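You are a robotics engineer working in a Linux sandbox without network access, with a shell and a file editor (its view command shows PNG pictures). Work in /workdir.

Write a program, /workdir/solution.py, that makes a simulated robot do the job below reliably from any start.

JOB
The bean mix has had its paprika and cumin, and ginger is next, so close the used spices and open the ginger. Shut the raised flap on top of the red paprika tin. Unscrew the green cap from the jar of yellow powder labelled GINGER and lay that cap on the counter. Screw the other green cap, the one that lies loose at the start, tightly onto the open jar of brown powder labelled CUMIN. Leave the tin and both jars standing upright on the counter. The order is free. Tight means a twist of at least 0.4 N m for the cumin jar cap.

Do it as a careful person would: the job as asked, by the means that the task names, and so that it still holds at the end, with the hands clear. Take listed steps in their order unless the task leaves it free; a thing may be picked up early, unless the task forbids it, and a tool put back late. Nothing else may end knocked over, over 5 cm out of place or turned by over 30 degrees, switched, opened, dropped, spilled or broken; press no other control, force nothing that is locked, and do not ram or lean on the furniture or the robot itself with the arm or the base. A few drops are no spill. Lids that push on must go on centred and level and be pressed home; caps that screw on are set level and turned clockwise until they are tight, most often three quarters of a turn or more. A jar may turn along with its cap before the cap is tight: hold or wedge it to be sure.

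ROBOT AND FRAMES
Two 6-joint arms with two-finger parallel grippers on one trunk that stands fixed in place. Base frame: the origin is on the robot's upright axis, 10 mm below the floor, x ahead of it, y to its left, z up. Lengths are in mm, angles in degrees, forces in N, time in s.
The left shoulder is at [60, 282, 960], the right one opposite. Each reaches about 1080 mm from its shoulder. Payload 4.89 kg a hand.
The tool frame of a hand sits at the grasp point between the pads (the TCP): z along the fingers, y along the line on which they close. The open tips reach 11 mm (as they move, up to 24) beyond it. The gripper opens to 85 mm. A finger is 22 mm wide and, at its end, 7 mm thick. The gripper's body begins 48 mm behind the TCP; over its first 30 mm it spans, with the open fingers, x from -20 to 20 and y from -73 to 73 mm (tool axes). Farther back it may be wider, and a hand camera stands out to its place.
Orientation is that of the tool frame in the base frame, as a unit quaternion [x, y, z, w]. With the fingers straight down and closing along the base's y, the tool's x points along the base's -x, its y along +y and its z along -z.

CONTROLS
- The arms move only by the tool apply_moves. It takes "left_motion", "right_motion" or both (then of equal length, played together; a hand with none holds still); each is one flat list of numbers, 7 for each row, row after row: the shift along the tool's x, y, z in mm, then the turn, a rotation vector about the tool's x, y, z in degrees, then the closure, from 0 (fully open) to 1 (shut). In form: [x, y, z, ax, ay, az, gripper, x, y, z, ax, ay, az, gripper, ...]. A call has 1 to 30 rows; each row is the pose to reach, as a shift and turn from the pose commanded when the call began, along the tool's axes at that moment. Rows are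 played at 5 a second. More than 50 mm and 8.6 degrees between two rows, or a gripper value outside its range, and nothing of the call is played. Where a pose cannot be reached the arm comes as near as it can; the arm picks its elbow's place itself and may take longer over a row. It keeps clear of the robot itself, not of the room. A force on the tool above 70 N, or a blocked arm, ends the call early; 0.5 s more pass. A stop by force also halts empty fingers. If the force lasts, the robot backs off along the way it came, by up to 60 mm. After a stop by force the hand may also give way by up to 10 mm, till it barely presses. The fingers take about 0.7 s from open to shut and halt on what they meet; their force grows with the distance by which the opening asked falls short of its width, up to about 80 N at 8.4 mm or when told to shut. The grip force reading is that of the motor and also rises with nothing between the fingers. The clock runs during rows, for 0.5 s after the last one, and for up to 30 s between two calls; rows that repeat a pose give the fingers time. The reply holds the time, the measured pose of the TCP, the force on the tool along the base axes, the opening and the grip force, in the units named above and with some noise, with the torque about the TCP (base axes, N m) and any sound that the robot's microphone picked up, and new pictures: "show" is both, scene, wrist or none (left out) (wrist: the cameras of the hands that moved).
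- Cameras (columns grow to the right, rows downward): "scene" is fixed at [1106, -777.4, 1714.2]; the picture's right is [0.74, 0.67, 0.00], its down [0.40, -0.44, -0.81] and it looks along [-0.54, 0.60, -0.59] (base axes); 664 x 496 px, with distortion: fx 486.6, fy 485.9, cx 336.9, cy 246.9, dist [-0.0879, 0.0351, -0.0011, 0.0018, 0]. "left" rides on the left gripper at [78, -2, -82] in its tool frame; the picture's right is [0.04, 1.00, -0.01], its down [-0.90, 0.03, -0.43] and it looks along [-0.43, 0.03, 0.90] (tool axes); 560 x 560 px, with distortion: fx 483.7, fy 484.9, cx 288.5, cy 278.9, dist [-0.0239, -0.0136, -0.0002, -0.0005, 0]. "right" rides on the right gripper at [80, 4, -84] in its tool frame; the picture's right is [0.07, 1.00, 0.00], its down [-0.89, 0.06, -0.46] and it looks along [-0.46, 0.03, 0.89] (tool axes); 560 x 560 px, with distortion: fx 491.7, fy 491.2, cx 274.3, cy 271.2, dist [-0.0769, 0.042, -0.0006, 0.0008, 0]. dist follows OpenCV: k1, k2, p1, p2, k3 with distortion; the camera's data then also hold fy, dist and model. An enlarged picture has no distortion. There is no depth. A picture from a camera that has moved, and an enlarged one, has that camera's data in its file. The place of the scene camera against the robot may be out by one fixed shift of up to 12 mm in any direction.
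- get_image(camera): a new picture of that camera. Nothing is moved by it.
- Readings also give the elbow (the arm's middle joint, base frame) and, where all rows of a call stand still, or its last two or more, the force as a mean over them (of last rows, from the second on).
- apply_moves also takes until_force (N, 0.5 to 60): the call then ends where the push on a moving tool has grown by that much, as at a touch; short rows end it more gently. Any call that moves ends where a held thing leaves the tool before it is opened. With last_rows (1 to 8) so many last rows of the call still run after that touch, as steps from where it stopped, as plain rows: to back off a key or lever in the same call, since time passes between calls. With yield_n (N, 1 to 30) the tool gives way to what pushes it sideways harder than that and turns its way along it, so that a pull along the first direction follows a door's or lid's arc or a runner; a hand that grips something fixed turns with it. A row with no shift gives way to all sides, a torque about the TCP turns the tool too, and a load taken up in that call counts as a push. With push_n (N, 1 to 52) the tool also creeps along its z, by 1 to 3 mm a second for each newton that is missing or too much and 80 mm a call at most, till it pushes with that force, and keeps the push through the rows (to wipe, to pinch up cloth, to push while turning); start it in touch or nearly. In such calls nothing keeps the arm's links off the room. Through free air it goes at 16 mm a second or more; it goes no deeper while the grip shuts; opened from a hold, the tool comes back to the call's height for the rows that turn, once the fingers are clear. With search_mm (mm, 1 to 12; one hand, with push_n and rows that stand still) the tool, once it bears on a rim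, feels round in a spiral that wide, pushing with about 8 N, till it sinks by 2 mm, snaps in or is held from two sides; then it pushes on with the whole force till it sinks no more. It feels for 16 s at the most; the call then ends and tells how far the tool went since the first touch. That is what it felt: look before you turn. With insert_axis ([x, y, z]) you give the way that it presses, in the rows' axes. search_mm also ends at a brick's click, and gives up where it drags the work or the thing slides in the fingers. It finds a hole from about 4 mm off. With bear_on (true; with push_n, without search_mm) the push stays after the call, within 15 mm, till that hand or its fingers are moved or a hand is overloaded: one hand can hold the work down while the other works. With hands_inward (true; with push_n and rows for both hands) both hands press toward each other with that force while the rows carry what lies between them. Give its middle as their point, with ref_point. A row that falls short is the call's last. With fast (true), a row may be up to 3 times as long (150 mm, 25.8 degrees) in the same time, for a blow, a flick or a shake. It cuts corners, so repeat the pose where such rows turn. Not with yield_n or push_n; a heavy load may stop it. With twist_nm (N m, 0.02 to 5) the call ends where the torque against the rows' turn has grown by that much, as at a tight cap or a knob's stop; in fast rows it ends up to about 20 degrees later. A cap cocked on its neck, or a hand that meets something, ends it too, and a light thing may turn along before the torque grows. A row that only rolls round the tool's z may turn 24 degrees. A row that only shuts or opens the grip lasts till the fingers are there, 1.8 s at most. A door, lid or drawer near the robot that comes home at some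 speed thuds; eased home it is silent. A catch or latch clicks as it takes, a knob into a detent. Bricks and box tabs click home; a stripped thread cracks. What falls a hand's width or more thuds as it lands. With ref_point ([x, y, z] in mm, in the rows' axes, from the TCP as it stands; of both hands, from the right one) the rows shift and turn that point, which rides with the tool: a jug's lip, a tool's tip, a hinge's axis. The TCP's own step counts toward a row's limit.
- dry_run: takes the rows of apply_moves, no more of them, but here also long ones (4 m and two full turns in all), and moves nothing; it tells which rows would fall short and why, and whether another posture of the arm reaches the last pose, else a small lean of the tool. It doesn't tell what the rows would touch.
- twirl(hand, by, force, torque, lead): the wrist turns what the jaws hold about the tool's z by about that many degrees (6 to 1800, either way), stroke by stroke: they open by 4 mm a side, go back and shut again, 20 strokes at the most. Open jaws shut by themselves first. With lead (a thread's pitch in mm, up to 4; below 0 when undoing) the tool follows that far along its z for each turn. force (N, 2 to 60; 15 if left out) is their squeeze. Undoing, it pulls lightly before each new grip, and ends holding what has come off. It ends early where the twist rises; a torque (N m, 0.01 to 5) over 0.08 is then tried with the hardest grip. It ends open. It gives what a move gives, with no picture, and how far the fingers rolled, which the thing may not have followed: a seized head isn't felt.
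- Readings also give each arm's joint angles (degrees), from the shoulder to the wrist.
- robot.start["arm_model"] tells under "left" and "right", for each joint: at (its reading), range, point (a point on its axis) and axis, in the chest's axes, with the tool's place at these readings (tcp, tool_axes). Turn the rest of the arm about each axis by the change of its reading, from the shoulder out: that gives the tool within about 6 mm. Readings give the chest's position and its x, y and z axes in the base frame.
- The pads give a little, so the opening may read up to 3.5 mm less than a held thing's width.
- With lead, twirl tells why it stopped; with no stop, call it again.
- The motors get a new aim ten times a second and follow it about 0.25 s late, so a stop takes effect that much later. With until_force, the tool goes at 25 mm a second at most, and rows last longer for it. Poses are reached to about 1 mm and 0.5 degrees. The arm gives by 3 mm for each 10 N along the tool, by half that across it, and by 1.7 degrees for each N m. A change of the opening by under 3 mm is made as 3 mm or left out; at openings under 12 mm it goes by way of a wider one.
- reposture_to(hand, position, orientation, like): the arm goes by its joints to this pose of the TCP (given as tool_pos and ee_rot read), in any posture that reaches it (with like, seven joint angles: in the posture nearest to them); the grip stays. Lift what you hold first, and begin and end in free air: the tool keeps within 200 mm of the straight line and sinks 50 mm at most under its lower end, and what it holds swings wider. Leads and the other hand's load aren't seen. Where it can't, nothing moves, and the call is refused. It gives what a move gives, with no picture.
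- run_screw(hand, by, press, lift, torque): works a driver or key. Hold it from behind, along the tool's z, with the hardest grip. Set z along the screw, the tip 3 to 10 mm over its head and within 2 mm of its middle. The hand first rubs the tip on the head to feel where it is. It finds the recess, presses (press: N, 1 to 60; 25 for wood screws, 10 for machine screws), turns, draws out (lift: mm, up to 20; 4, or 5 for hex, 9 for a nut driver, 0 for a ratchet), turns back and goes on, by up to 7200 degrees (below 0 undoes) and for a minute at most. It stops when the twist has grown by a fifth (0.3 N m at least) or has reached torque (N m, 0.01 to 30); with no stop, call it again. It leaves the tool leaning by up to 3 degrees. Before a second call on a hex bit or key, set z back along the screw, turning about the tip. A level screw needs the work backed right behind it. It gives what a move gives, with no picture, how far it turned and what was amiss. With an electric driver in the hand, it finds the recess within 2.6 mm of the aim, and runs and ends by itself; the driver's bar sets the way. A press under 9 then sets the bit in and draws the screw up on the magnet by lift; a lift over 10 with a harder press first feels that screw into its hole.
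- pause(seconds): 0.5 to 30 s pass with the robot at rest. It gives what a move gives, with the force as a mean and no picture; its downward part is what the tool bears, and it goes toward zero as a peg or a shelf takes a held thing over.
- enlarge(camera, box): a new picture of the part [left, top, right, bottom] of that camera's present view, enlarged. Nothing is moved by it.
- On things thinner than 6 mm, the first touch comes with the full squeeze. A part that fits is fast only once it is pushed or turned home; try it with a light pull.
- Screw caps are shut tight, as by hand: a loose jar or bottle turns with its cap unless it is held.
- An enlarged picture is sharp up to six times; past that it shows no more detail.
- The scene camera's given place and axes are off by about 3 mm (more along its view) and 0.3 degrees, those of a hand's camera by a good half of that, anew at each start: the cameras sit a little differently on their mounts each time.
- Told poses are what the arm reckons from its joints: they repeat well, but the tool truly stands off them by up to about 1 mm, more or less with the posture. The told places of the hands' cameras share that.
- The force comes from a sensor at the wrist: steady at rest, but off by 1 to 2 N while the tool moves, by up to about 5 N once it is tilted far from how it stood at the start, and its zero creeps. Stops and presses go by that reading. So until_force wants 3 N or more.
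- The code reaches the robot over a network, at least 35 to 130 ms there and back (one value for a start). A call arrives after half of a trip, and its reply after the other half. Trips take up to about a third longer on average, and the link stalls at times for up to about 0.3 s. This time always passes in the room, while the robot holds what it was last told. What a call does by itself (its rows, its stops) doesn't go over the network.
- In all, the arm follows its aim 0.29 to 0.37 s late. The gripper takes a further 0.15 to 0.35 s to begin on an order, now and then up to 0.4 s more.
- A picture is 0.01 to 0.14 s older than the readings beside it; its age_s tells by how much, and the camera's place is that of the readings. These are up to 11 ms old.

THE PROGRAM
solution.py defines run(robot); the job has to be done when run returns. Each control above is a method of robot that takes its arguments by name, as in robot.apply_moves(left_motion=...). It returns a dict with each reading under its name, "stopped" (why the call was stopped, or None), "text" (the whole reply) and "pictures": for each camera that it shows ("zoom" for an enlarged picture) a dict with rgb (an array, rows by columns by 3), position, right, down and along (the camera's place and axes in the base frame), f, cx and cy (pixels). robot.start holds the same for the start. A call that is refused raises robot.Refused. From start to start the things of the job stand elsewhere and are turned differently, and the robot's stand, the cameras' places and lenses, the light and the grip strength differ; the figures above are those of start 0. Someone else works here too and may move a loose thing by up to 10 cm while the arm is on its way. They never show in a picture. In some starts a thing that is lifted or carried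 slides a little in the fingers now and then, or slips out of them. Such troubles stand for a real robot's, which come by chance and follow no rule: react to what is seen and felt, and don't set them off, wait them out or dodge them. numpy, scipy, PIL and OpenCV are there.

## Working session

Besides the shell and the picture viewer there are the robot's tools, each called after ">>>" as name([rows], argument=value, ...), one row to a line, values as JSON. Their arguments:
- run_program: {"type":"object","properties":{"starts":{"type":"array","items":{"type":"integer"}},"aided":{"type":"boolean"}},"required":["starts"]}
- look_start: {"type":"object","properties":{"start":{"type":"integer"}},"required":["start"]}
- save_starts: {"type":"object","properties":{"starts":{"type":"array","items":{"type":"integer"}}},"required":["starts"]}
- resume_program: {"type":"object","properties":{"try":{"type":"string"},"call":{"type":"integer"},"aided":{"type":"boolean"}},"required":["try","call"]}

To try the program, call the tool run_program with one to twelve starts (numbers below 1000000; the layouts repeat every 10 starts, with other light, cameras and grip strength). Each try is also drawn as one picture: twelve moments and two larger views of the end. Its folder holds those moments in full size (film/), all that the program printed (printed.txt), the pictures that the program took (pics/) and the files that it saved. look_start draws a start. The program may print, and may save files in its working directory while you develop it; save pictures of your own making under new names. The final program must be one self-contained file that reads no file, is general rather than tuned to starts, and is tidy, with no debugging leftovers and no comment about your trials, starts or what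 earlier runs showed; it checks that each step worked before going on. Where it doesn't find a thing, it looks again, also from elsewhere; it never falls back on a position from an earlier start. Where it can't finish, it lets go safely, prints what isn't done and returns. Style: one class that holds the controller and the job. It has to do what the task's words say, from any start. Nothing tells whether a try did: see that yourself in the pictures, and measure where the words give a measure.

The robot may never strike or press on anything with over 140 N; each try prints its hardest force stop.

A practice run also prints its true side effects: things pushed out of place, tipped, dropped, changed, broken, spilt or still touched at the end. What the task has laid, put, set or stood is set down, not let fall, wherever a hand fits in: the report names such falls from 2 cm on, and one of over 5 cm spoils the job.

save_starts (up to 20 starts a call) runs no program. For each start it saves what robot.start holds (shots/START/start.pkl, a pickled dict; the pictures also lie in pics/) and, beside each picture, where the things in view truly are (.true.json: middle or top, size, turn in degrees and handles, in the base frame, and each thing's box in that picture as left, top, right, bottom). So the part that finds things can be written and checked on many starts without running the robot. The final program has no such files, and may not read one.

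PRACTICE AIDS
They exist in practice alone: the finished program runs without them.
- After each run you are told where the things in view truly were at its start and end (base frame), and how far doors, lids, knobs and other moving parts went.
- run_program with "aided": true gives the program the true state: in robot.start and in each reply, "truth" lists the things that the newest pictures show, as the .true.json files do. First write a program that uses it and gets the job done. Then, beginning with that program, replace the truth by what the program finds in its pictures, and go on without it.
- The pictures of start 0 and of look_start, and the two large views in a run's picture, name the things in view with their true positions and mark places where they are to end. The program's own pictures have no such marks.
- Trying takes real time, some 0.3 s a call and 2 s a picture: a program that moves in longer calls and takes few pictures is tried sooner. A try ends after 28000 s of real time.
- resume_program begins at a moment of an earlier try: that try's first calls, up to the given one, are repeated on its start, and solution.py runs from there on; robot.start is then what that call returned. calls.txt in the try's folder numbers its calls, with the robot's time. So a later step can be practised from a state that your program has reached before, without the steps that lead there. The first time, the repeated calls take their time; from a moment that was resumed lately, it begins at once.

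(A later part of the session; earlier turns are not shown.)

View /workdir/dev/z.png

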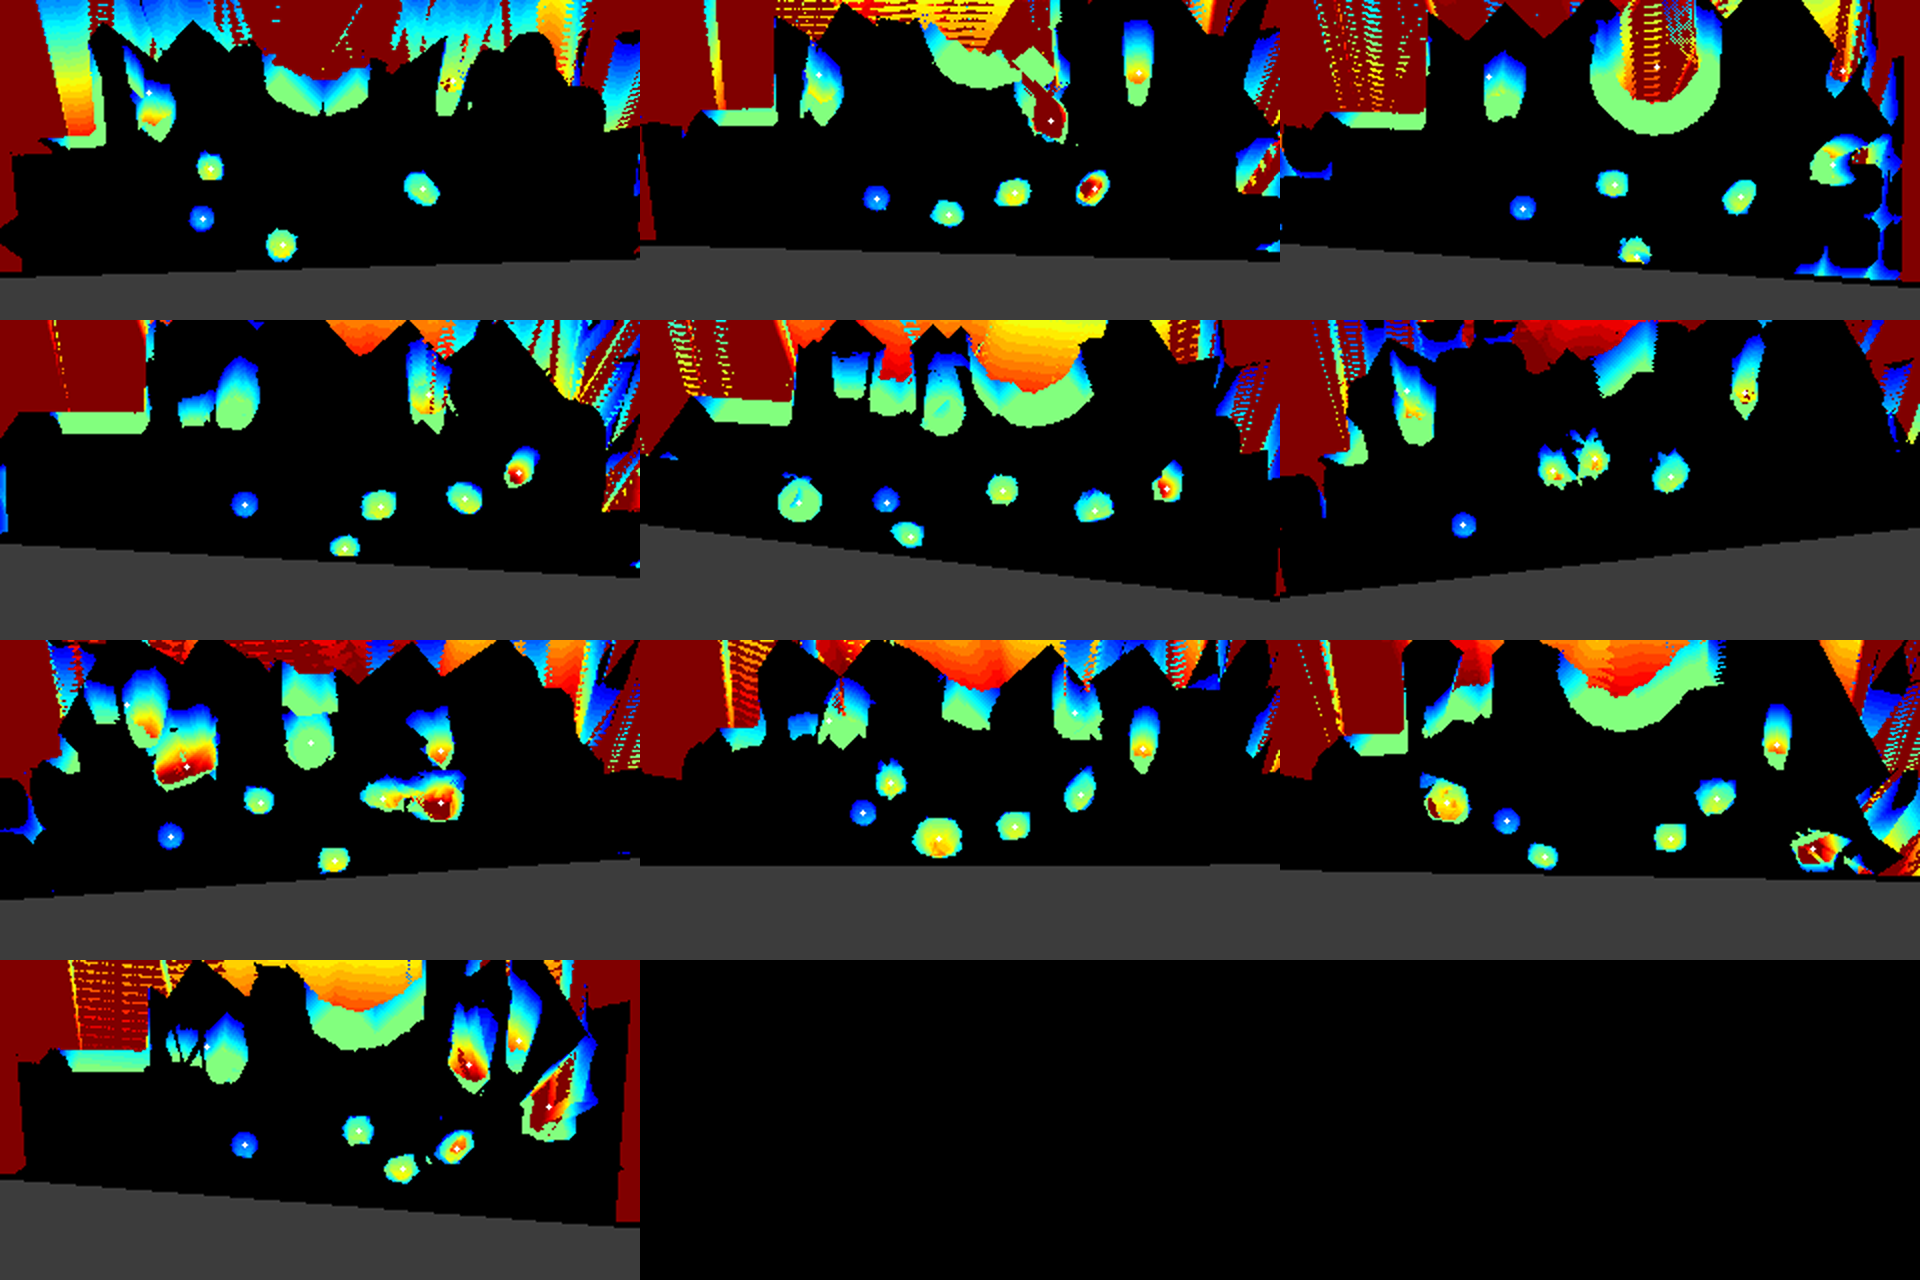

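```bash
cd /workdir && ls . dev src runs truth && cat src/a_head.py && cat src/c_see.py
```

```text
.:
dev
pics
runs
shots
solution.py
src
start0
truth

dev:
base.py
e1.py
e2.py
e3.py
e4.py
e5.py
grid.py
m0.png
m1.png
m2.png
mont.py
p1.py
p2.py
t1.py
z.png
z2.png

runs:
002_start5
003_start10
004_start4
005_start0
005_start1
005_start2
005_start3
005_start4
005_start5
005_start6
005_start7
005_start8
005_start9
006_start20
006_start21
006_start22
006_start23
006_start24
006_start25
006_start26
006_start27
006_start28
006_start29

src:
a_head.py
c_see.py

truth:
0.pkl
1.pkl
2.pkl
3.pkl
4.pkl
5.pkl
6.pkl
7.pkl
8.pkl
9.pkl
"""Shut the paprika tin, close the cumin jar and open the ginger jar.

The hand cameras map the counter from many sides. One hand then holds a jar from the side while
the other turns its cap from above; a thing that stands out of reach for that is moved first.
Lengths are in mm, angles in degrees, places in the base frame.
"""
import itertools

import cv2
import numpy as np
from scipy import ndimage
from scipy.optimize import least_squares
from scipy.spatial.transform import Rotation

HANDS = ("left", "right")
OTHER = {"left": "right", "right": "left"}
SIDE = {"left": 1.0, "right": -1.0}
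UP = np.array([0.0, 0.0, 1.0])

# The mapped part of the counter: cell centres ahead, to the left and above its top.
CELL = 4.0
MAP_X = np.arange(600.0, 1240.0, CELL)
MAP_Y = np.arange(-640.0, 640.0, CELL)
MAP_H = np.arange(4.0, 330.0, 8.0)
MAP_XY = np.stack(np.meshgrid(MAP_X, MAP_Y, indexing="ij"), axis=-1)

# Nominal radius and height of the things; the true ones are measured.
SIZE = {"ginger": (23.0, 104.0), "cumin": (23.0, 101.0), "cap": (23.0, 15.5), "tin": (36.0, 118.0)}
SIFTER_RADIUS = 20.0
TIN_BODY = np.array([29.5, 18.5, 85.0])


# ---------------------------------------------------------------------------------- geometry

def unit(v):
    return v / np.maximum(np.linalg.norm(v, axis=-1, keepdims=True), 1e-9)


def heading(azimuth):
    a = np.radians(azimuth)
    return np.stack([np.cos(a), np.sin(a), np.zeros_like(a)], axis=-1)


def azimuth_of(v):
    return np.degrees(np.arctan2(v[..., 1], v[..., 0]))


def wrap(angle):
    return (angle + 180.0) % 360.0 - 180.0


def tool_axes(azimuth, pitch, roll=0.0):
    """Tool frames with the fingers toward azimuth, pitched down; at roll 0 the camera is on top."""
    azimuth, pitch, roll = np.broadcast_arrays(azimuth, pitch, roll)
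    p, r = np.radians(pitch)[..., None], np.radians(roll)[..., None]
    z = heading(azimuth) * np.cos(p) - UP * np.sin(p)
    top = heading(azimuth) * np.sin(p) + UP * np.cos(p)
    x = top * np.cos(r) + np.cross(z, top) * np.sin(r)
    return np.stack([x, np.cross(z, x), z], axis=-1)


def ramp(value, zero, one):
    return np.clip((value - zero) / (one - zero), 0.0, 1.0)


# ---------------------------------------------------------------------------------- pictures

def blur(image, sigma):
    return cv2.GaussianBlur(image, (0, 0), sigma)


def disc(radius):
    return cv2.getStructuringElement(cv2.MORPH_ELLIPSE, (2 * int(radius) + 1,) * 2)


def bridged(mask, reach):
    """The mask with gaps narrower than twice the reach closed and its hollows filled."""
    grown = cv2.distanceTransform((~np.pad(mask, reach + 1)).astype(np.uint8), cv2.DIST_L2, 5) <= reach
    shrunk = cv2.distanceTransform(ndimage.binary_fill_holes(grown).astype(np.uint8), cv2.DIST_L2, 5) > reach
    return mask | shrunk[reach + 1:-reach - 1, reach + 1:-reach - 1]


def by_steepness(views):
    """The views that look straight down, and the slanted ones."""
    return [v for v in views if v["axes"][2, 2] < -0.97], [v for v in views if v["axes"][2, 2] >= -0.97]


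def project(view, points):
    q = (points - view["eye"]) @ (view["K"] @ view["axes"]).T
    return q[..., :2] / np.maximum(q[..., 2:], 1e-3)


def sample(image, pixels):
    """Values of a picture at pixel places of any shape; zero outside it."""
    flat = np.clip(pixels.reshape(-1, 2), -9, 9999).astype(np.float32)
    grid = np.pad(flat, ((0, -len(flat) % 512), (0, 0))).reshape(-1, 512, 2)
    values = cv2.remap(image, grid, None, cv2.INTER_LINEAR).reshape((-1,) + image.shape[2:])
    return values[:len(flat)].reshape(pixels.shape[:-1] + image.shape[2:])


def from_above(view, image, z):
    """A picture drawn onto the map, as if all it shows lay at height z."""
    cells = np.array([[0, CELL, MAP_X[0]], [CELL, 0, MAP_Y[0]], [0, 0, z]])
    cells[:, 2] -= view["eye"]
    return cv2.warpPerspective(image, view["K"] @ view["axes"] @ cells, (len(MAP_Y), len(MAP_X)),
                               flags=cv2.INTER_LINEAR | cv2.WARP_INVERSE_MAP)


def ground_points(view, z):
    """Where each pixel's ray meets the level z."""
    rows, cols = np.indices(view["seen"].shape)
    rays = np.stack([cols, rows, np.ones_like(rows)], -1) @ np.linalg.inv(view["K"] @ view["axes"]).T
    return view["eye"] + rays * ((z - view["eye"][2]) / np.minimum(rays[..., 2:], -1e-3))


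def colour_classes(tone):
    """How much each pixel looks like each material, from its tone against the counter's."""
    light, redness, warmth = np.moveaxis(tone, -1, 0)
    chroma = np.hypot(redness, warmth)
    hue = np.degrees(np.arctan2(warmth, redness))
    return {
        "green": ramp(hue, 92, 104) * ramp(hue, 150, 135) * ramp(chroma, 0.08, 0.17) * ramp(light, -0.25, -0.55),
        "yellow": ramp(hue, 56, 64) * ramp(hue, 92, 84) * ramp(chroma, 0.14, 0.26) * ramp(light, -1.2, -0.8),
        "brown": ramp(hue, 38, 46) * ramp(hue, 72, 64) * ramp(chroma, 0.14, 0.26) * ramp(light, -0.1, -0.4),
        "red": ramp(hue, 5, 15) * ramp(hue, 46, 38) * ramp(chroma, 0.2, 0.35),
        "cream": (ramp(hue, 25, 42) * ramp(hue, 92, 78) * ramp(chroma, 0.04, 0.075) * ramp(chroma, 0.3, 0.22)
                  * ramp(light, -0.75, -0.45)),
    }


    # ------------------------------------------------------------------------------ seeing

    def look(self, hand):
        """A new picture of a hand camera, undistorted, with the hand's own fingers masked."""
        picture = self.robot.get_image(camera=hand)["pictures"][hand]
        K = np.array([[picture["f"], 0, picture["cx"]], [0, picture.get("fy", picture["f"]), picture["cy"]], [0, 0, 1]])
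        shape = picture["rgb"].shape[:2]
        maps = cv2.initUndistortRectifyMap(K, np.array(picture.get("dist", np.zeros(5)), float), None, K,
                                           shape[::-1], cv2.CV_32FC1)
        view = {"hand": hand, "K": K, "seen": np.pad(np.ones(np.subtract(shape, 6), np.float32), 3),
                "rgb": cv2.remap(picture["rgb"].astype(np.float32), *maps, cv2.INTER_LINEAR,
                                 borderMode=cv2.BORDER_REPLICATE),
                "told": (np.array(picture["position"], float),
                         np.array([picture["right"], picture["down"], picture["along"]], float))}
        self.aim(view)
        place, axes = self.pose(hand)
        half = self.width(hand) / 2
        for side in (-1, 1):
            corners = itertools.product((-13, 12.5), (side * (half - 2), side * (half + 18)),
                                        (-40, tip_length(2 * half)))
            outline = project(view, place + np.array(list(corners)) @ axes.T)
            cv2.fillConvexPoly(view["seen"], cv2.convexHull(outline.astype(np.int32)), 0)
        self.balance(view)
        return view

    def aim(self, view):
        """Give a view its camera pose, corrected for how the camera sits on its mount."""
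        (eye, axes), error = view["told"], self.mount[view["hand"]]
        view["eye"] = eye + error[:3] @ axes
        view["axes"] = Rotation.from_rotvec(error[3:], degrees=True).as_matrix() @ axes

    def balance(self, view):
        """Give a view its tones (lightness, redness, warmth) against the bare counter, and its colours."""
        rgb = blur(view["rgb"], 1.0) + 1.0
        inland = self.inland(ground_points(view, self.counter))
        tiles = rgb[(inland > 10) & (inland < 330) & (view["seen"] > 0)]
        if len(tiles) < 5000:
            tiles = rgb[view["seen"] > 0]
        tiles = tiles[::7]
        tints = tiles / tiles.mean(1, keepdims=True)
        cast = self.cast.setdefault(view["hand"], np.median(tints, 0))
        level = tiles.mean(1)
        unlike = np.linalg.norm(tints - cast, axis=1) + (level < 0.35 * np.percentile(level, 90))
        plain = unlike <= max(0.06, np.percentile(unlike, 10))
        white = np.median(tints[plain], 0) * np.median(level[plain])
        red, green, blue = np.moveaxis(np.log(rgb / white + 0.05).astype(np.float32), -1, 0)
        view["tone"] = np.dstack([(red + green + blue) / 3, blur(red - green, 1.0), blur(green - blue, 1.0)])
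        view.update({name: share * view["seen"] for name, share in colour_classes(view["tone"]).items()})

    def inland(self, points):
        """How far points lie behind the counter's front edge."""
        ahead, slope = self.edge
        return (points[..., 0] - ahead - slope * points[..., 1]) / np.hypot(1, slope)

    def mark_outlines(self, view):
        """Mark the pixels that surely show a thing, and the faint lines that may be a thing or grout."""
        light, redness, warmth = np.moveaxis(view["tone"], -1, 0)
        inland = self.inland(ground_points(view, self.counter))
        view["tells"] = cv2.erode(view["seen"], disc(4)) * (inland > 8)
        tinted = np.hypot(blur(redness, 1.5), blur(warmth, 1.5)) > 0.08 + 0.06 * np.clip(-light, 0, 1)
        relief = np.abs(blur(light, 0.8) - blur(light, 2.6))
        bare = (inland < 400) & (cv2.erode(view["tells"] * ~tinted, disc(12)) > 0)
        grain, grout = np.percentile(relief[bare], (40, 95)) if bare.sum() > 5000 else (0.005, 0.03)
        view["faint"] = view["tells"] * (relief > max(6 * grain, 0.014))
        view["sure"] = view["tells"] * (tinted | (relief > np.clip(2.3 * grout, 0.03, 0.1)) | (light < -1.1))

    def mark_clutter(self, views):
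        """Fill the outlines of things; faint lines that steep and slanted views agree on are grout."""
        grout = np.ones(MAP_XY.shape[:2], np.float32)
        for group in by_steepness(views):
            lined, bare = (sum(from_above(v, cv2.dilate(v[key], disc(2)) * (1 - v["sure"]), self.counter)
                               for v in group) for key in ("faint", "tells"))
            grout *= cv2.dilate((lined > 0.35 * bare + 0.1).astype(np.float32), disc(1))
        for view in views:
            cells = (ground_points(view, self.counter)[..., 1::-1] - [MAP_Y[0], MAP_X[0]]) / CELL
            marks = np.maximum(view["sure"], view["faint"] * (sample(grout, cells) < 0.3))
            parts, _ = ndimage.label(cv2.dilate(marks, disc(5)))
            hulls = np.zeros_like(marks)
            for k, box in enumerate(ndimage.find_objects(parts), 1):
                part = (parts[box] == k) & (marks[box] > 0)
                if view["sure"][box][part].sum() > 25:
                    pixels = (np.argwhere(part) + [box[0].start, box[1].start])[:, ::-1]
                    cv2.fillConvexPoly(hulls, cv2.convexHull(pixels.astype(np.int32)), 1)
            view["clutter"] = hulls * bridged(marks * hulls > 0, 34)

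    def find_edge(self, views):
        """The counter's front edge: the line where its colour ends, seen from above."""
        views = by_steepness(views)[0]
        seen = sum(from_above(v, v["seen"], self.counter) for v in views)
        tint = sum(from_above(v, np.hypot(v["tone"][..., 1], v["tone"][..., 2]).clip(0, 0.15) * v["seen"],
                              self.counter) for v in views) / np.maximum(seen, 1e-3)
        step = (np.roll(tint, 2, 0) - np.roll(tint, -2, 0)) * (cv2.erode(seen, disc(3)) > 0.9)
        step[:3] = 0
        ahead, slope = np.meshgrid(np.arange(615.0, 860.0), np.arange(-0.35, 0.35, 0.004))
        columns = np.arange(0, len(MAP_Y), 3)
        rows = (ahead[..., None] + slope[..., None] * MAP_Y[columns] - MAP_X[0]) / CELL
        score = sample(blur(step, 1.0), np.stack(np.broadcast_arrays(columns, rows), -1)).sum(-1)
        self.edge = (ahead.flat[score.argmax()], slope.flat[score.argmax()])

    def calibrate(self, views):
        """Find the counter's height and the cameras' mounts that make the grout lines of all views agree."""
        def lines(view, sigma):
            bare = cv2.erode(view["tells"] * (1 - view["sure"]), disc(8))
            ridge = blur(view["tone"][..., 0], 2.2 * sigma) - blur(view["tone"][..., 0], sigma)
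            return np.tanh(ridge / (1e-3 + 3 * np.abs(ridge[bare > 0]).mean())) * blur(bare, 2.0), bare

        def read(images, xy, z):
            points = np.column_stack([xy, np.full(len(xy), z)])
            return np.array([sample(image, project(v, points)) for v, image in zip(views, images)])

        def adopt(values):
            self.counter = values[12]
            self.mount = {hand: values[6 * k:6 * k + 6] * MOUNT_PLAY for k, hand in enumerate(HANDS)}
            for view in views:
                self.aim(view)

        def mismatch(values, ridges, xy, weights):
            adopt(values)
            seen = read(ridges, xy, self.counter)
            return ((seen - (seen * weights).sum(0) / weights.sum(0)))[weights]

        cells = MAP_XY[(self.inland(MAP_XY) > 12) & (MAP_XY[..., 0] < 1120)]
        values = np.zeros(13)
        for sigma in (3.5, 1.8):
            ridges, bare = zip(*(lines(view, sigma) for view in views))
            if not values.any():
                levels = self.counter + np.arange(-45.0, 46.0, 3.0)
                agreement = [(r.sum(0) ** 2 - (r ** 2).sum(0)).sum() for r in (read(ridges, cells, z) for z in levels)]
                values[12] = levels[np.argmax(agreement)]
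            weights = read(bare, cells, values[12]) > 0.99
            useful = (weights.sum(0) >= 3) & (np.abs(read(ridges, cells, values[12]).sum(0)) > 0.15 * weights.sum(0))
            data = (ridges, cells[useful], weights[:, useful])
            prior = np.diag([4.0] * 12 + [0.0])
            for _ in range(6):
                error = mismatch(values, *data)
                slopes = np.column_stack([mismatch(values + d, *data) - mismatch(values - d, *data)
                                          for d in 0.25 * np.eye(13)]) / 0.5
                trusted = slopes / (1 + (error / 0.4) ** 2)[:, None]
                values = values - np.linalg.solve(trusted.T @ slopes + prior, trusted.T @ error + prior @ values)
            adopt(values)

    def carve(self, views):
        """Heights of all that stands on the counter: the space through which few views saw bare background."""
        groups = [[(v, np.dstack([v["tells"], v["tells"] * v["clutter"]])) for v in group]
                  for group in by_steepness(views)]
        heights = np.zeros(MAP_XY.shape[:2], np.float32)
        standing = on_counter = self.inland(MAP_XY) > 12
        for h in MAP_H:
            (steep, steep_votes), (slanted, slanted_votes) = (
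                np.moveaxis(sum(from_above(v, layer, self.counter + h) for v, layer in group), -1, 0)
                for group in groups)
            filled = ((steep_votes + slanted_votes >= 0.66 * (steep + slanted) - 0.01)
                      & (steep_votes >= 0.49 * steep) & (slanted_votes >= 0.49 * slanted))
            standing = standing & filled
            glass = on_counter & filled & (h < 120) & (steep > 0.9) & (slanted > 1.9) & (steep_votes > 0.6 * steep)
            heights[standing | glass] = h + 4
        return heights

    def evidence(self, views, colour, points):
        """Per view, how much of the colour shows at points (last axis but one), and how much of them is in sight."""
        pixels = [project(view, points) for view in views]
        seen = np.array([sample(view["seen"], p).mean(-1) for view, p in zip(views, pixels)])
        share = np.array([sample(view[colour], p).mean(-1) for view, p in zip(views, pixels)])
        return share, seen

    def likeness(self, name, views, places):
        """How well the thing, standing at each of the places, explains the views: 0 to 1."""
        def pooled(colour, offsets, group=views):
            share, seen = self.evidence(group, colour, feet + offsets)
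            return share.sum(0) / (seen.sum(0) + 0.15) if group else 1.0

        feet = np.concatenate([places, np.full(places.shape[:-1] + (1,), self.counter)], -1)[..., None, :]
        around, top = heading(np.arange(0.0, 360, 30)), SIZE[name][1] * UP
        column = np.arange(8.0, 72, 4)[:, None] * UP
        if name == "cap":
            return pooled("green", top + np.vstack([19 * around, 8 * around[::3]])) - pooled("green", 36 * around)
        slanted = [v for v in views if v["axes"][2, 2] > -0.97]
        if name == "ginger":
            lid = pooled("green", top + np.vstack([19 * around, 8 * around[::3]])) - pooled("green", top + 36 * around)
            return lid * ramp(pooled("yellow", column, slanted), 0.02, 0.15)
        if name == "cumin":
            lid = pooled("cream", top + 17 * around) - 0.5 * pooled("cream", top + 30 * around)
            body = pooled("brown", column, slanted) - pooled("brown", 55 * UP + 55 * around, slanted)
            return lid * ramp(body - pooled("red", column, slanted), 0.02, 0.2)
        lid = pooled("cream", 87 * UP + np.vstack([15 * around, 7 * around[::3]]))
        body = pooled("red", np.vstack([h * UP + 22 * around for h in (10, 30, 50)]), slanted)
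        return lid * ramp(body - pooled("red", 40 * UP + 70 * around, slanted), 0.02, 0.2)
```

```bash
cd /workdir && cat dev/base.py && cat dev/t1.py && cat dev/e3.py && cat dev/e5.py && cat dev/mont.py
```

```text
import pickle, os, sys, time
import cv2
import numpy as np
from scipy.spatial.transform import Rotation

UP = np.array([0.0, 0.0, 1.0])
HANDS = ("left", "right")

def unit(v):
    v = np.asarray(v, float)
    return v / np.linalg.norm(v, axis=-1, keepdims=True)

def heading(deg):
    a = np.radians(deg)
    return np.array([np.cos(a), np.sin(a), 0.0])

def tool_axes(azimuth, pitch, roll=0.0):
    """fingers toward azimuth, pitch below level; roll 0: camera on top / far side"""
    p = np.radians(pitch)
    z = heading(azimuth) * np.cos(p) - UP * np.sin(p)
    x = heading(azimuth) * np.sin(p) + UP * np.cos(p)
    return np.column_stack([x, np.cross(z, x), z]) @ Rotation.from_euler("z", roll, degrees=True).as_matrix()

def ik(hand, p, R, flip=1):
    m = np.array([1, 1 if hand == "left" else -1, 1.0])
    z, x = R[:, 2] * m, R[:, 0] * m
    d = np.asarray(p) * m - 242.1 * z - [60, 420, 960]
    psi = np.arctan2(d[1], d[0]) + np.arcsin(134.2 / np.hypot(d[0], d[1]))
    f = np.array([np.cos(psi), np.sin(psi), 0]); n = np.array([-f[1], f[0], 0])
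    a5 = flip * unit(np.cross(z, n))
    q5 = flip * np.arccos(-z @ n)
    e = d - 100 * a5
    u, v = e @ f, e[2]
    c = (u * u + v * v - 425 ** 2 - 392 ** 2) / (2 * 425 * 392)
    if abs(c) > 1: return None
    q3 = np.arccos(c)
    q2 = np.arctan2(u, v) - np.arctan2(392 * np.sin(q3), 425 + 392 * c)
    q4 = q2 + q3 - np.arctan2(-a5[2], a5 @ f)
    q6 = np.arctan2(np.cross(a5, x) @ z, -a5 @ x)
    q = np.degrees([-psi, q2, 0, q3, q4, q5, q6])
    q[4] = (q[4] + 76) % 360 - 76
    return q

class Base:
    def __init__(self, robot):
        self.robot = robot
        self.now = robot.start
        self.grip = {h: float(np.clip(1 - self.now[h + "_grip_width"] / 85, 0, 1)) for h in HANDS}
        self.shots = []
        self.truth = {}
        self.note(robot.start)

    def note(self, r):
        if "left_tool_pos" in r: self.now = r
        t = r.get("truth")
        if t:
            for x in (t if isinstance(t, list) else t.get("things", [])):
                self.truth[x["name"]] = x
        return r

    def pose(self, h):
        return np.array(self.now[h + "_tool_pos"], float), Rotation.from_quat(self.now[h + "_ee_rot"]).as_matrix()

    def brief(self, tag, hands=HANDS):
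        r = self.now
        for h in hands:
            print(tag, h[0], "t", r["time_s"], r[h + "_tool_pos"], "F", r[h + "_contact_force"], "T", r[h + "_torque"], "w", r[h + "_grip_width"], r[h + "_grip_force"], "q", r[h + "_joint angles"], "stop", r["stopped"], {k: v for k, v in r.items() if "sound" in k})

    def go(self, goals, step=40, turn=8, **kw):
        """goals: hand -> (p, R)"""
        for it in range(8):
            n = 1; rel = {}
            for h, (p, R) in goals.items():
                p0, R0 = self.pose(h)
                s = R0.T @ (np.asarray(p) - p0); w = Rotation.from_matrix(R0.T @ R).as_rotvec(degrees=True)
                rel[h] = (s, w)
                n = max(n, int(np.ceil(np.linalg.norm(s) / step)), int(np.ceil(np.linalg.norm(w) / turn)))
            args = {h + "_motion": [float(v) for k in range(1, min(n, 30) + 1) for v in (*(s * k / n), *(w * k / n), self.grip[h])] for h, (s, w) in rel.items()}
            r = self.note(self.robot.apply_moves(**args, **kw))
            if n <= 30 or r["stopped"]: return r

    def rows(self, h, rows, **kw):
        flat = []
        for row in rows:
            row = list(row) + [0] * (6 - len(row))
            if len(row) == 7: self.grip[h] = row[6]
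            flat += [float(v) for v in row[:6]] + [float(self.grip[h])]
        return self.note(self.robot.apply_moves(**{h + "_motion": flat}, **kw))

    def jaws(self, h, width):
        return self.rows(h, [[0, 0, 0, 0, 0, 0, float(np.clip(1 - width / 85, 0, 1))]] * 2)

    def snap(self, cam, box=None, tag=""):
        r = self.robot.get_image(camera=cam) if box is None else self.robot.enlarge(camera=cam, box=[int(v) for v in box])
        self.note(r)
        pic = dict(list(r["pictures"].values())[0])
        pic.update(cam=cam, tag=tag, read={k: v for k, v in self.now.items() if k not in ("pictures", "text", "arm_model")}, truth=r.get("truth"))
        self.shots.append(pic)
        return pic

    def save(self):
        pickle.dump(self.shots, open("shots.pkl", "wb"))

def project(pic, P):
    d = np.asarray(P, float) - pic["position"]
    z = d @ pic["along"]
    x, y = d @ pic["right"] / z, d @ pic["down"] / z
    k1, k2, p1, p2, k3 = pic.get("dist", np.zeros(5))
    r2 = x * x + y * y
    g = 1 + r2 * (k1 + r2 * (k2 + r2 * k3))
    return np.stack([pic["cx"] + pic["f"] * (x * g + 2 * p1 * x * y + p2 * (r2 + 2 * x * x)), pic["cy"] + pic.get("fy", pic["f"]) * (y * g + p1 * (r2 + 2 * y * y) + 2 * p2 * x * y)], -1)

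def repost(b, h, P, R, flip):
    q = ik(h, P, R, flip)
    return b.note(b.robot.reposture_to(hand=h, position=[float(v) for v in P], orientation=[float(v) for v in Rotation.from_matrix(R).as_quat()], like=[float(v) for v in q]))

def extra(r):
    return [l for l in r["text"].split("\n") if not l.startswith(("left_", "right_", "chest", "time_s", "left joints", "right joints"))]

def line(b, tag, h):
    r = b.now
    print(tag, h[0], r["time_s"], r[h + "_tool_pos"], "F", r[h + "_contact_force"], "T", r[h + "_torque"], "w", r[h + "_grip_width"], r[h + "_grip_force"], "q6", r[h + "_joint angles"][6], r["stopped"], extra(r))
import sys,glob,pickle,time; sys.path.insert(0,'dev')
from mont import mont
src=open('src/a_head.py').read()+'''
MOUNT_PLAY=np.array([1.7,1.7,2.5,0.17,0.17,0.17])
def tip_length(w): return np.interp(w,[0,20,46,62,85],[23.8,24,21.6,18.4,11])
class J:
    def __init__(s):
        s.robot=s;s.mount={h:np.zeros(6) for h in HANDS};s.counter=900.;s.edge=(780.,0.);s.cast={}
    def get_image(s,camera): return {'pictures':{camera:s.s}}
    def pose(s,h): return np.array(s.s['read'][h+'_tool_pos']),Rotation.from_quat(s.s['read'][h+'_ee_rot']).as_matrix()
    def width(s,h): return s.s['read'][h+'_grip_width']
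'''+open('src/c_see.py').read()
exec(compile(src,'src','exec'))
np.set_printoptions(precision=2,suppress=True,linewidth=200)
def load(d):
    j=J();V=[]
    for s in pickle.load(open(d+'/shots.pkl','rb')):
        j.s=s;V.append(j.look(s['cam']))
    j.find_edge(V)
    for v in V:j.mark_outlines(v)
    j.calibrate(V);j.find_edge(V)
    j.mark_clutter(V)
    return j,V,pickle.load(open(f'truth/{d[-1]}.pkl','rb'))
if __name__=='__main__':
  out=[];m=[]
  for d in sorted(glob.glob('runs/006_start*')):
    t=time.time();j,V,T=load(d)
    H=j.carve(V)
    print(d[-2:],round(j.counter-T['cumin jar']['foot_top_z'][0],1),end='')
    for n,k in (('cap','cumin jar cap'),('ginger','ginger jar'),('cumin','cumin jar'),('tin','paprika tin')):
        t=time.time();S=j.likeness(n,V,MAP_XY)*(j.inland(MAP_XY)>5);c=np.array(T[k]['centre'][:2]);near=np.linalg.norm(MAP_XY-c,axis=-1)<40
        i=np.unravel_index(S.argmax(),S.shape);i2=np.unravel_index((S*~near).argmax(),S.shape)
        print('    ',n,MAP_XY[i]-c,round(S[i],2),'2nd',round(S[i2],2),MAP_XY[i2],round(time.time()-t,1),end='')
    print()
    im=cv2.applyColorMap(np.clip(H*0.9+20,0,255).astype(np.uint8),cv2.COLORMAP_JET);im[H==0]=0;im[j.inland(MAP_XY)<0]=60
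    for k,x in T.items():
        if 'size' in x: cv2.circle(im,(int((x['centre'][1]-MAP_Y[0])/CELL),int((x['centre'][0]-MAP_X[0])/CELL)),1,(255,255,255),-1)
    out.append(im[::-1,::-1])
    if d[-1] in '289':
        for v in [V[1],V[7],V[9],V[11]]:
            a=np.clip(v['rgb'][...,::-1]*1.3,0,255).astype(np.uint8).copy();cv2.drawContours(a,cv2.findContours((v['clutter']*v['tells']).astype(np.uint8),cv2.RETR_LIST,1)[0],-1,(0,0,255),1);m.append(a)
  mont(out,cols=3,w=640,gain=False);mont(m,out='dev/z2.png',cols=4,w=440,gain=False)

def run(robot):
    b = Base(robot)
    g = b.truth["cumin jar"]; z0 = g["foot_top_z"][0]
    J = np.array([*g["centre"][:2], z0])
    C = np.array([*b.truth["cumin jar cap"]["centre"][:2], z0])
    f = b.truth["paprika tin sift flap"]
    piv = np.array(f["pivot"]); ax = np.array(f["axis"]); s = np.cross(UP, ax)
    print("flap", f, s)
    # flap
    az = np.degrees(np.arctan2(ax[1], ax[0]))
    if ax[0] > 0: az += 180
    R = tool_axes(az, 90)
    def tip(th, r): return piv + r * (np.cos(np.radians(th)) * s + np.sin(np.radians(th)) * UP) - 7 * s + 24 * UP
    b.jaws("right", 0)
    b.go({"right": (tip(125, 27) + 40 * UP, R)}); line(b, "over", "right"); b.snap("right")
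    b.go({"right": (tip(125, 27), R)}); line(b, "behind", "right"); b.snap("right")
    for th, r in ((105, 23), (90, 22), (70, 22), (50, 21), (35, 19), (22, 18)):
        b.go({"right": (tip(th, r), R)}, step=3); line(b, f"arc{th}", "right"); b.snap("right"); print(b.truth["paprika tin sift flap"]["now"], b.truth["paprika tin sift flap"]["pivot"])
    for k in range(7):
        b.rows("right", [[0, 0, 1], [0, 0, 2]]); line(b, "press", "right")
        b.snap("right"); print(b.truth["paprika tin sift flap"]["now"], b.truth["paprika tin sift flap"]["pivot"])
    b.rows("right", [[0, 0, -20], [0, 0, -60]]); b.snap("right"); print(b.truth["paprika tin sift flap"]["now"])
    b.go({"right": ([550, -250, 1150], tool_axes(180, 90))}); b.jaws("right", 85)
    R = tool_axes(30, 10); P = J + 50 * UP - 5 * R[:, 2]
    repost(b, "right", P - 150 * heading(30) + 150 * UP, R, -1)
    b.go({"right": (P - 90 * heading(30), R)}); b.snap("right")
    b.go({"right": (P, R)}); line(b, "at", "right")
    b.jaws("right", 0); line(b, "hold", "right"); b.snap("right")
    RL = tool_axes(215, 90)
    PL = C + (3 + 21.6) * UP
    b.go({"left": ([640, 300, 1150], RL)})
    b.go({"left": (PL + 110 * UP, RL)}); b.snap("left"); b.jaws("left", 62)
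    b.go({"left": (PL, RL)}); line(b, "atcap", "left")
    b.jaws("left", 0); line(b, "grip", "left"); b.snap("left")
    b.go({"left": (PL + 115 * UP, RL)})
    PL = J + (101 + 3 + 21.6 + 8) * UP
    b.go({"left": (PL + 5 * UP, RL)})
    RL = tool_axes(325, 90)
    b.go({"left": (PL, RL)}); line(b, "above", "left"); b.snap("right"); b.snap("left")
    b.rows("left", [[0, 0, k] for k in range(1, 22)], until_force=5); line(b, "touch", "left"); b.snap("right"); print(b.truth["cumin jar cap"])
    for st in range(3):
        for k in range(8):
            r = b.rows("left", [[0, 0, 0.11 * i, 0, 0, 10 * i] for i in range(1, 5)], twist_nm=0.6); line(b, "turn", "left")
            if r["stopped"] or abs(r["left_torque"][2]) > 0.6: break
        b.snap("right"); print(b.truth["cumin jar cap"], b.truth["cumin jar"])
        if r["stopped"] or abs(r["left_torque"][2]) > 0.6: break
        b.jaws("left", 56)
        b.rows("left", [[0, 0, 0, 0, 0, -20 * i] for i in range(1, 17)])
        b.jaws("left", 0)
    for k in range(6):
        if abs(b.now["left_torque"][2]) > 1.0: break
        b.rows("left", [[0, 0, 0, 0, 0, 2]] * 3); line(b, "more", "left")
    b.snap("right"); print(b.truth["cumin jar cap"], b.truth["cumin jar"])
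    b.jaws("left", 62); b.rows("left", [[0, 0, -30], [0, 0, -60]])
    b.go({"left": ([600, 400, 1200], b.pose("left")[1])})
    b.go({"right": (P + 8 * UP, R)}); b.go({"right": (P + 8 * UP + [0, -110, 0], R)}); b.go({"right": (P + [0, -110, 0], R)})
    b.jaws("right", 85); b.go({"right": (P + [0, -110, 0] - 100 * heading(30), R)})
    b.save()

def run(robot):
    b = Base(robot)
    M = np.array([1, -1, 1.0])
    B = [([520, 380, 1380], -12, 73, 180), ([520, 110, 1380], -5, 73, 180)]
    F = [([690, 400, 1265], -10, 88, 180), ([680, 240, 1265], 0, 88, 180), ([660, 80, 1265], 0, 87, 180)]
    T = [([850, 370, 1265], -35, 62, 0), ([830, 230, 1265], -40, 60, 0), ([800, 90, 1265], -45, 59, 0)]
    for l, r in ((B[1], B[0]), (B[0], B[1]), (F[0], F[2]), (F[1], F[1]), (F[2], F[0]), (T[2], T[0]), (T[1], T[1]), (T[0], T[2])):
        res = b.go({"left": (np.array(l[0]), tool_axes(*l[1:])), "right": (r[0] * M, tool_axes(-r[1], r[2], r[3]))})
        if res["stopped"]: print(extra(res))
        for h in HANDS: b.snap(h, None, "survey")
    b.save()
import sys,glob,cv2,numpy as np
def mont(files,out='/workdir/dev/z.png',cols=4,w=460,gain=True):
    ims=[]
    for f in files:
        a=cv2.imread(f) if isinstance(f,str) else f
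        if gain: a=np.clip(a*(230/max(60,np.percentile(a,99))),0,255).astype(np.uint8)
        s=w/max(a.shape[:2]); a=cv2.resize(a,None,fx=s,fy=s,interpolation=cv2.INTER_AREA if s<1 else cv2.INTER_CUBIC)
        if isinstance(f,str): cv2.putText(a,f.split('/')[-3][:16]+' '+f.split('/')[-1][:-4],(3,14),0,0.45,(0,255,255),1)
        ims.append(a)
    H=max(a.shape[0] for a in ims);W=max(a.shape[1] for a in ims)
    ims=[np.pad(a,((0,H-a.shape[0]),(0,W-a.shape[1]),(0,0))) for a in ims]
    cols=min(cols,len(ims))
    while len(ims)%cols: ims.append(ims[0]*0)
    cv2.imwrite(out,np.vstack([np.hstack(ims[i:i+cols]) for i in range(0,len(ims),cols)]))
if __name__=='__main__':
    mont(sys.argv[3:],cols=int(sys.argv[1]),w=int(sys.argv[2]))
```

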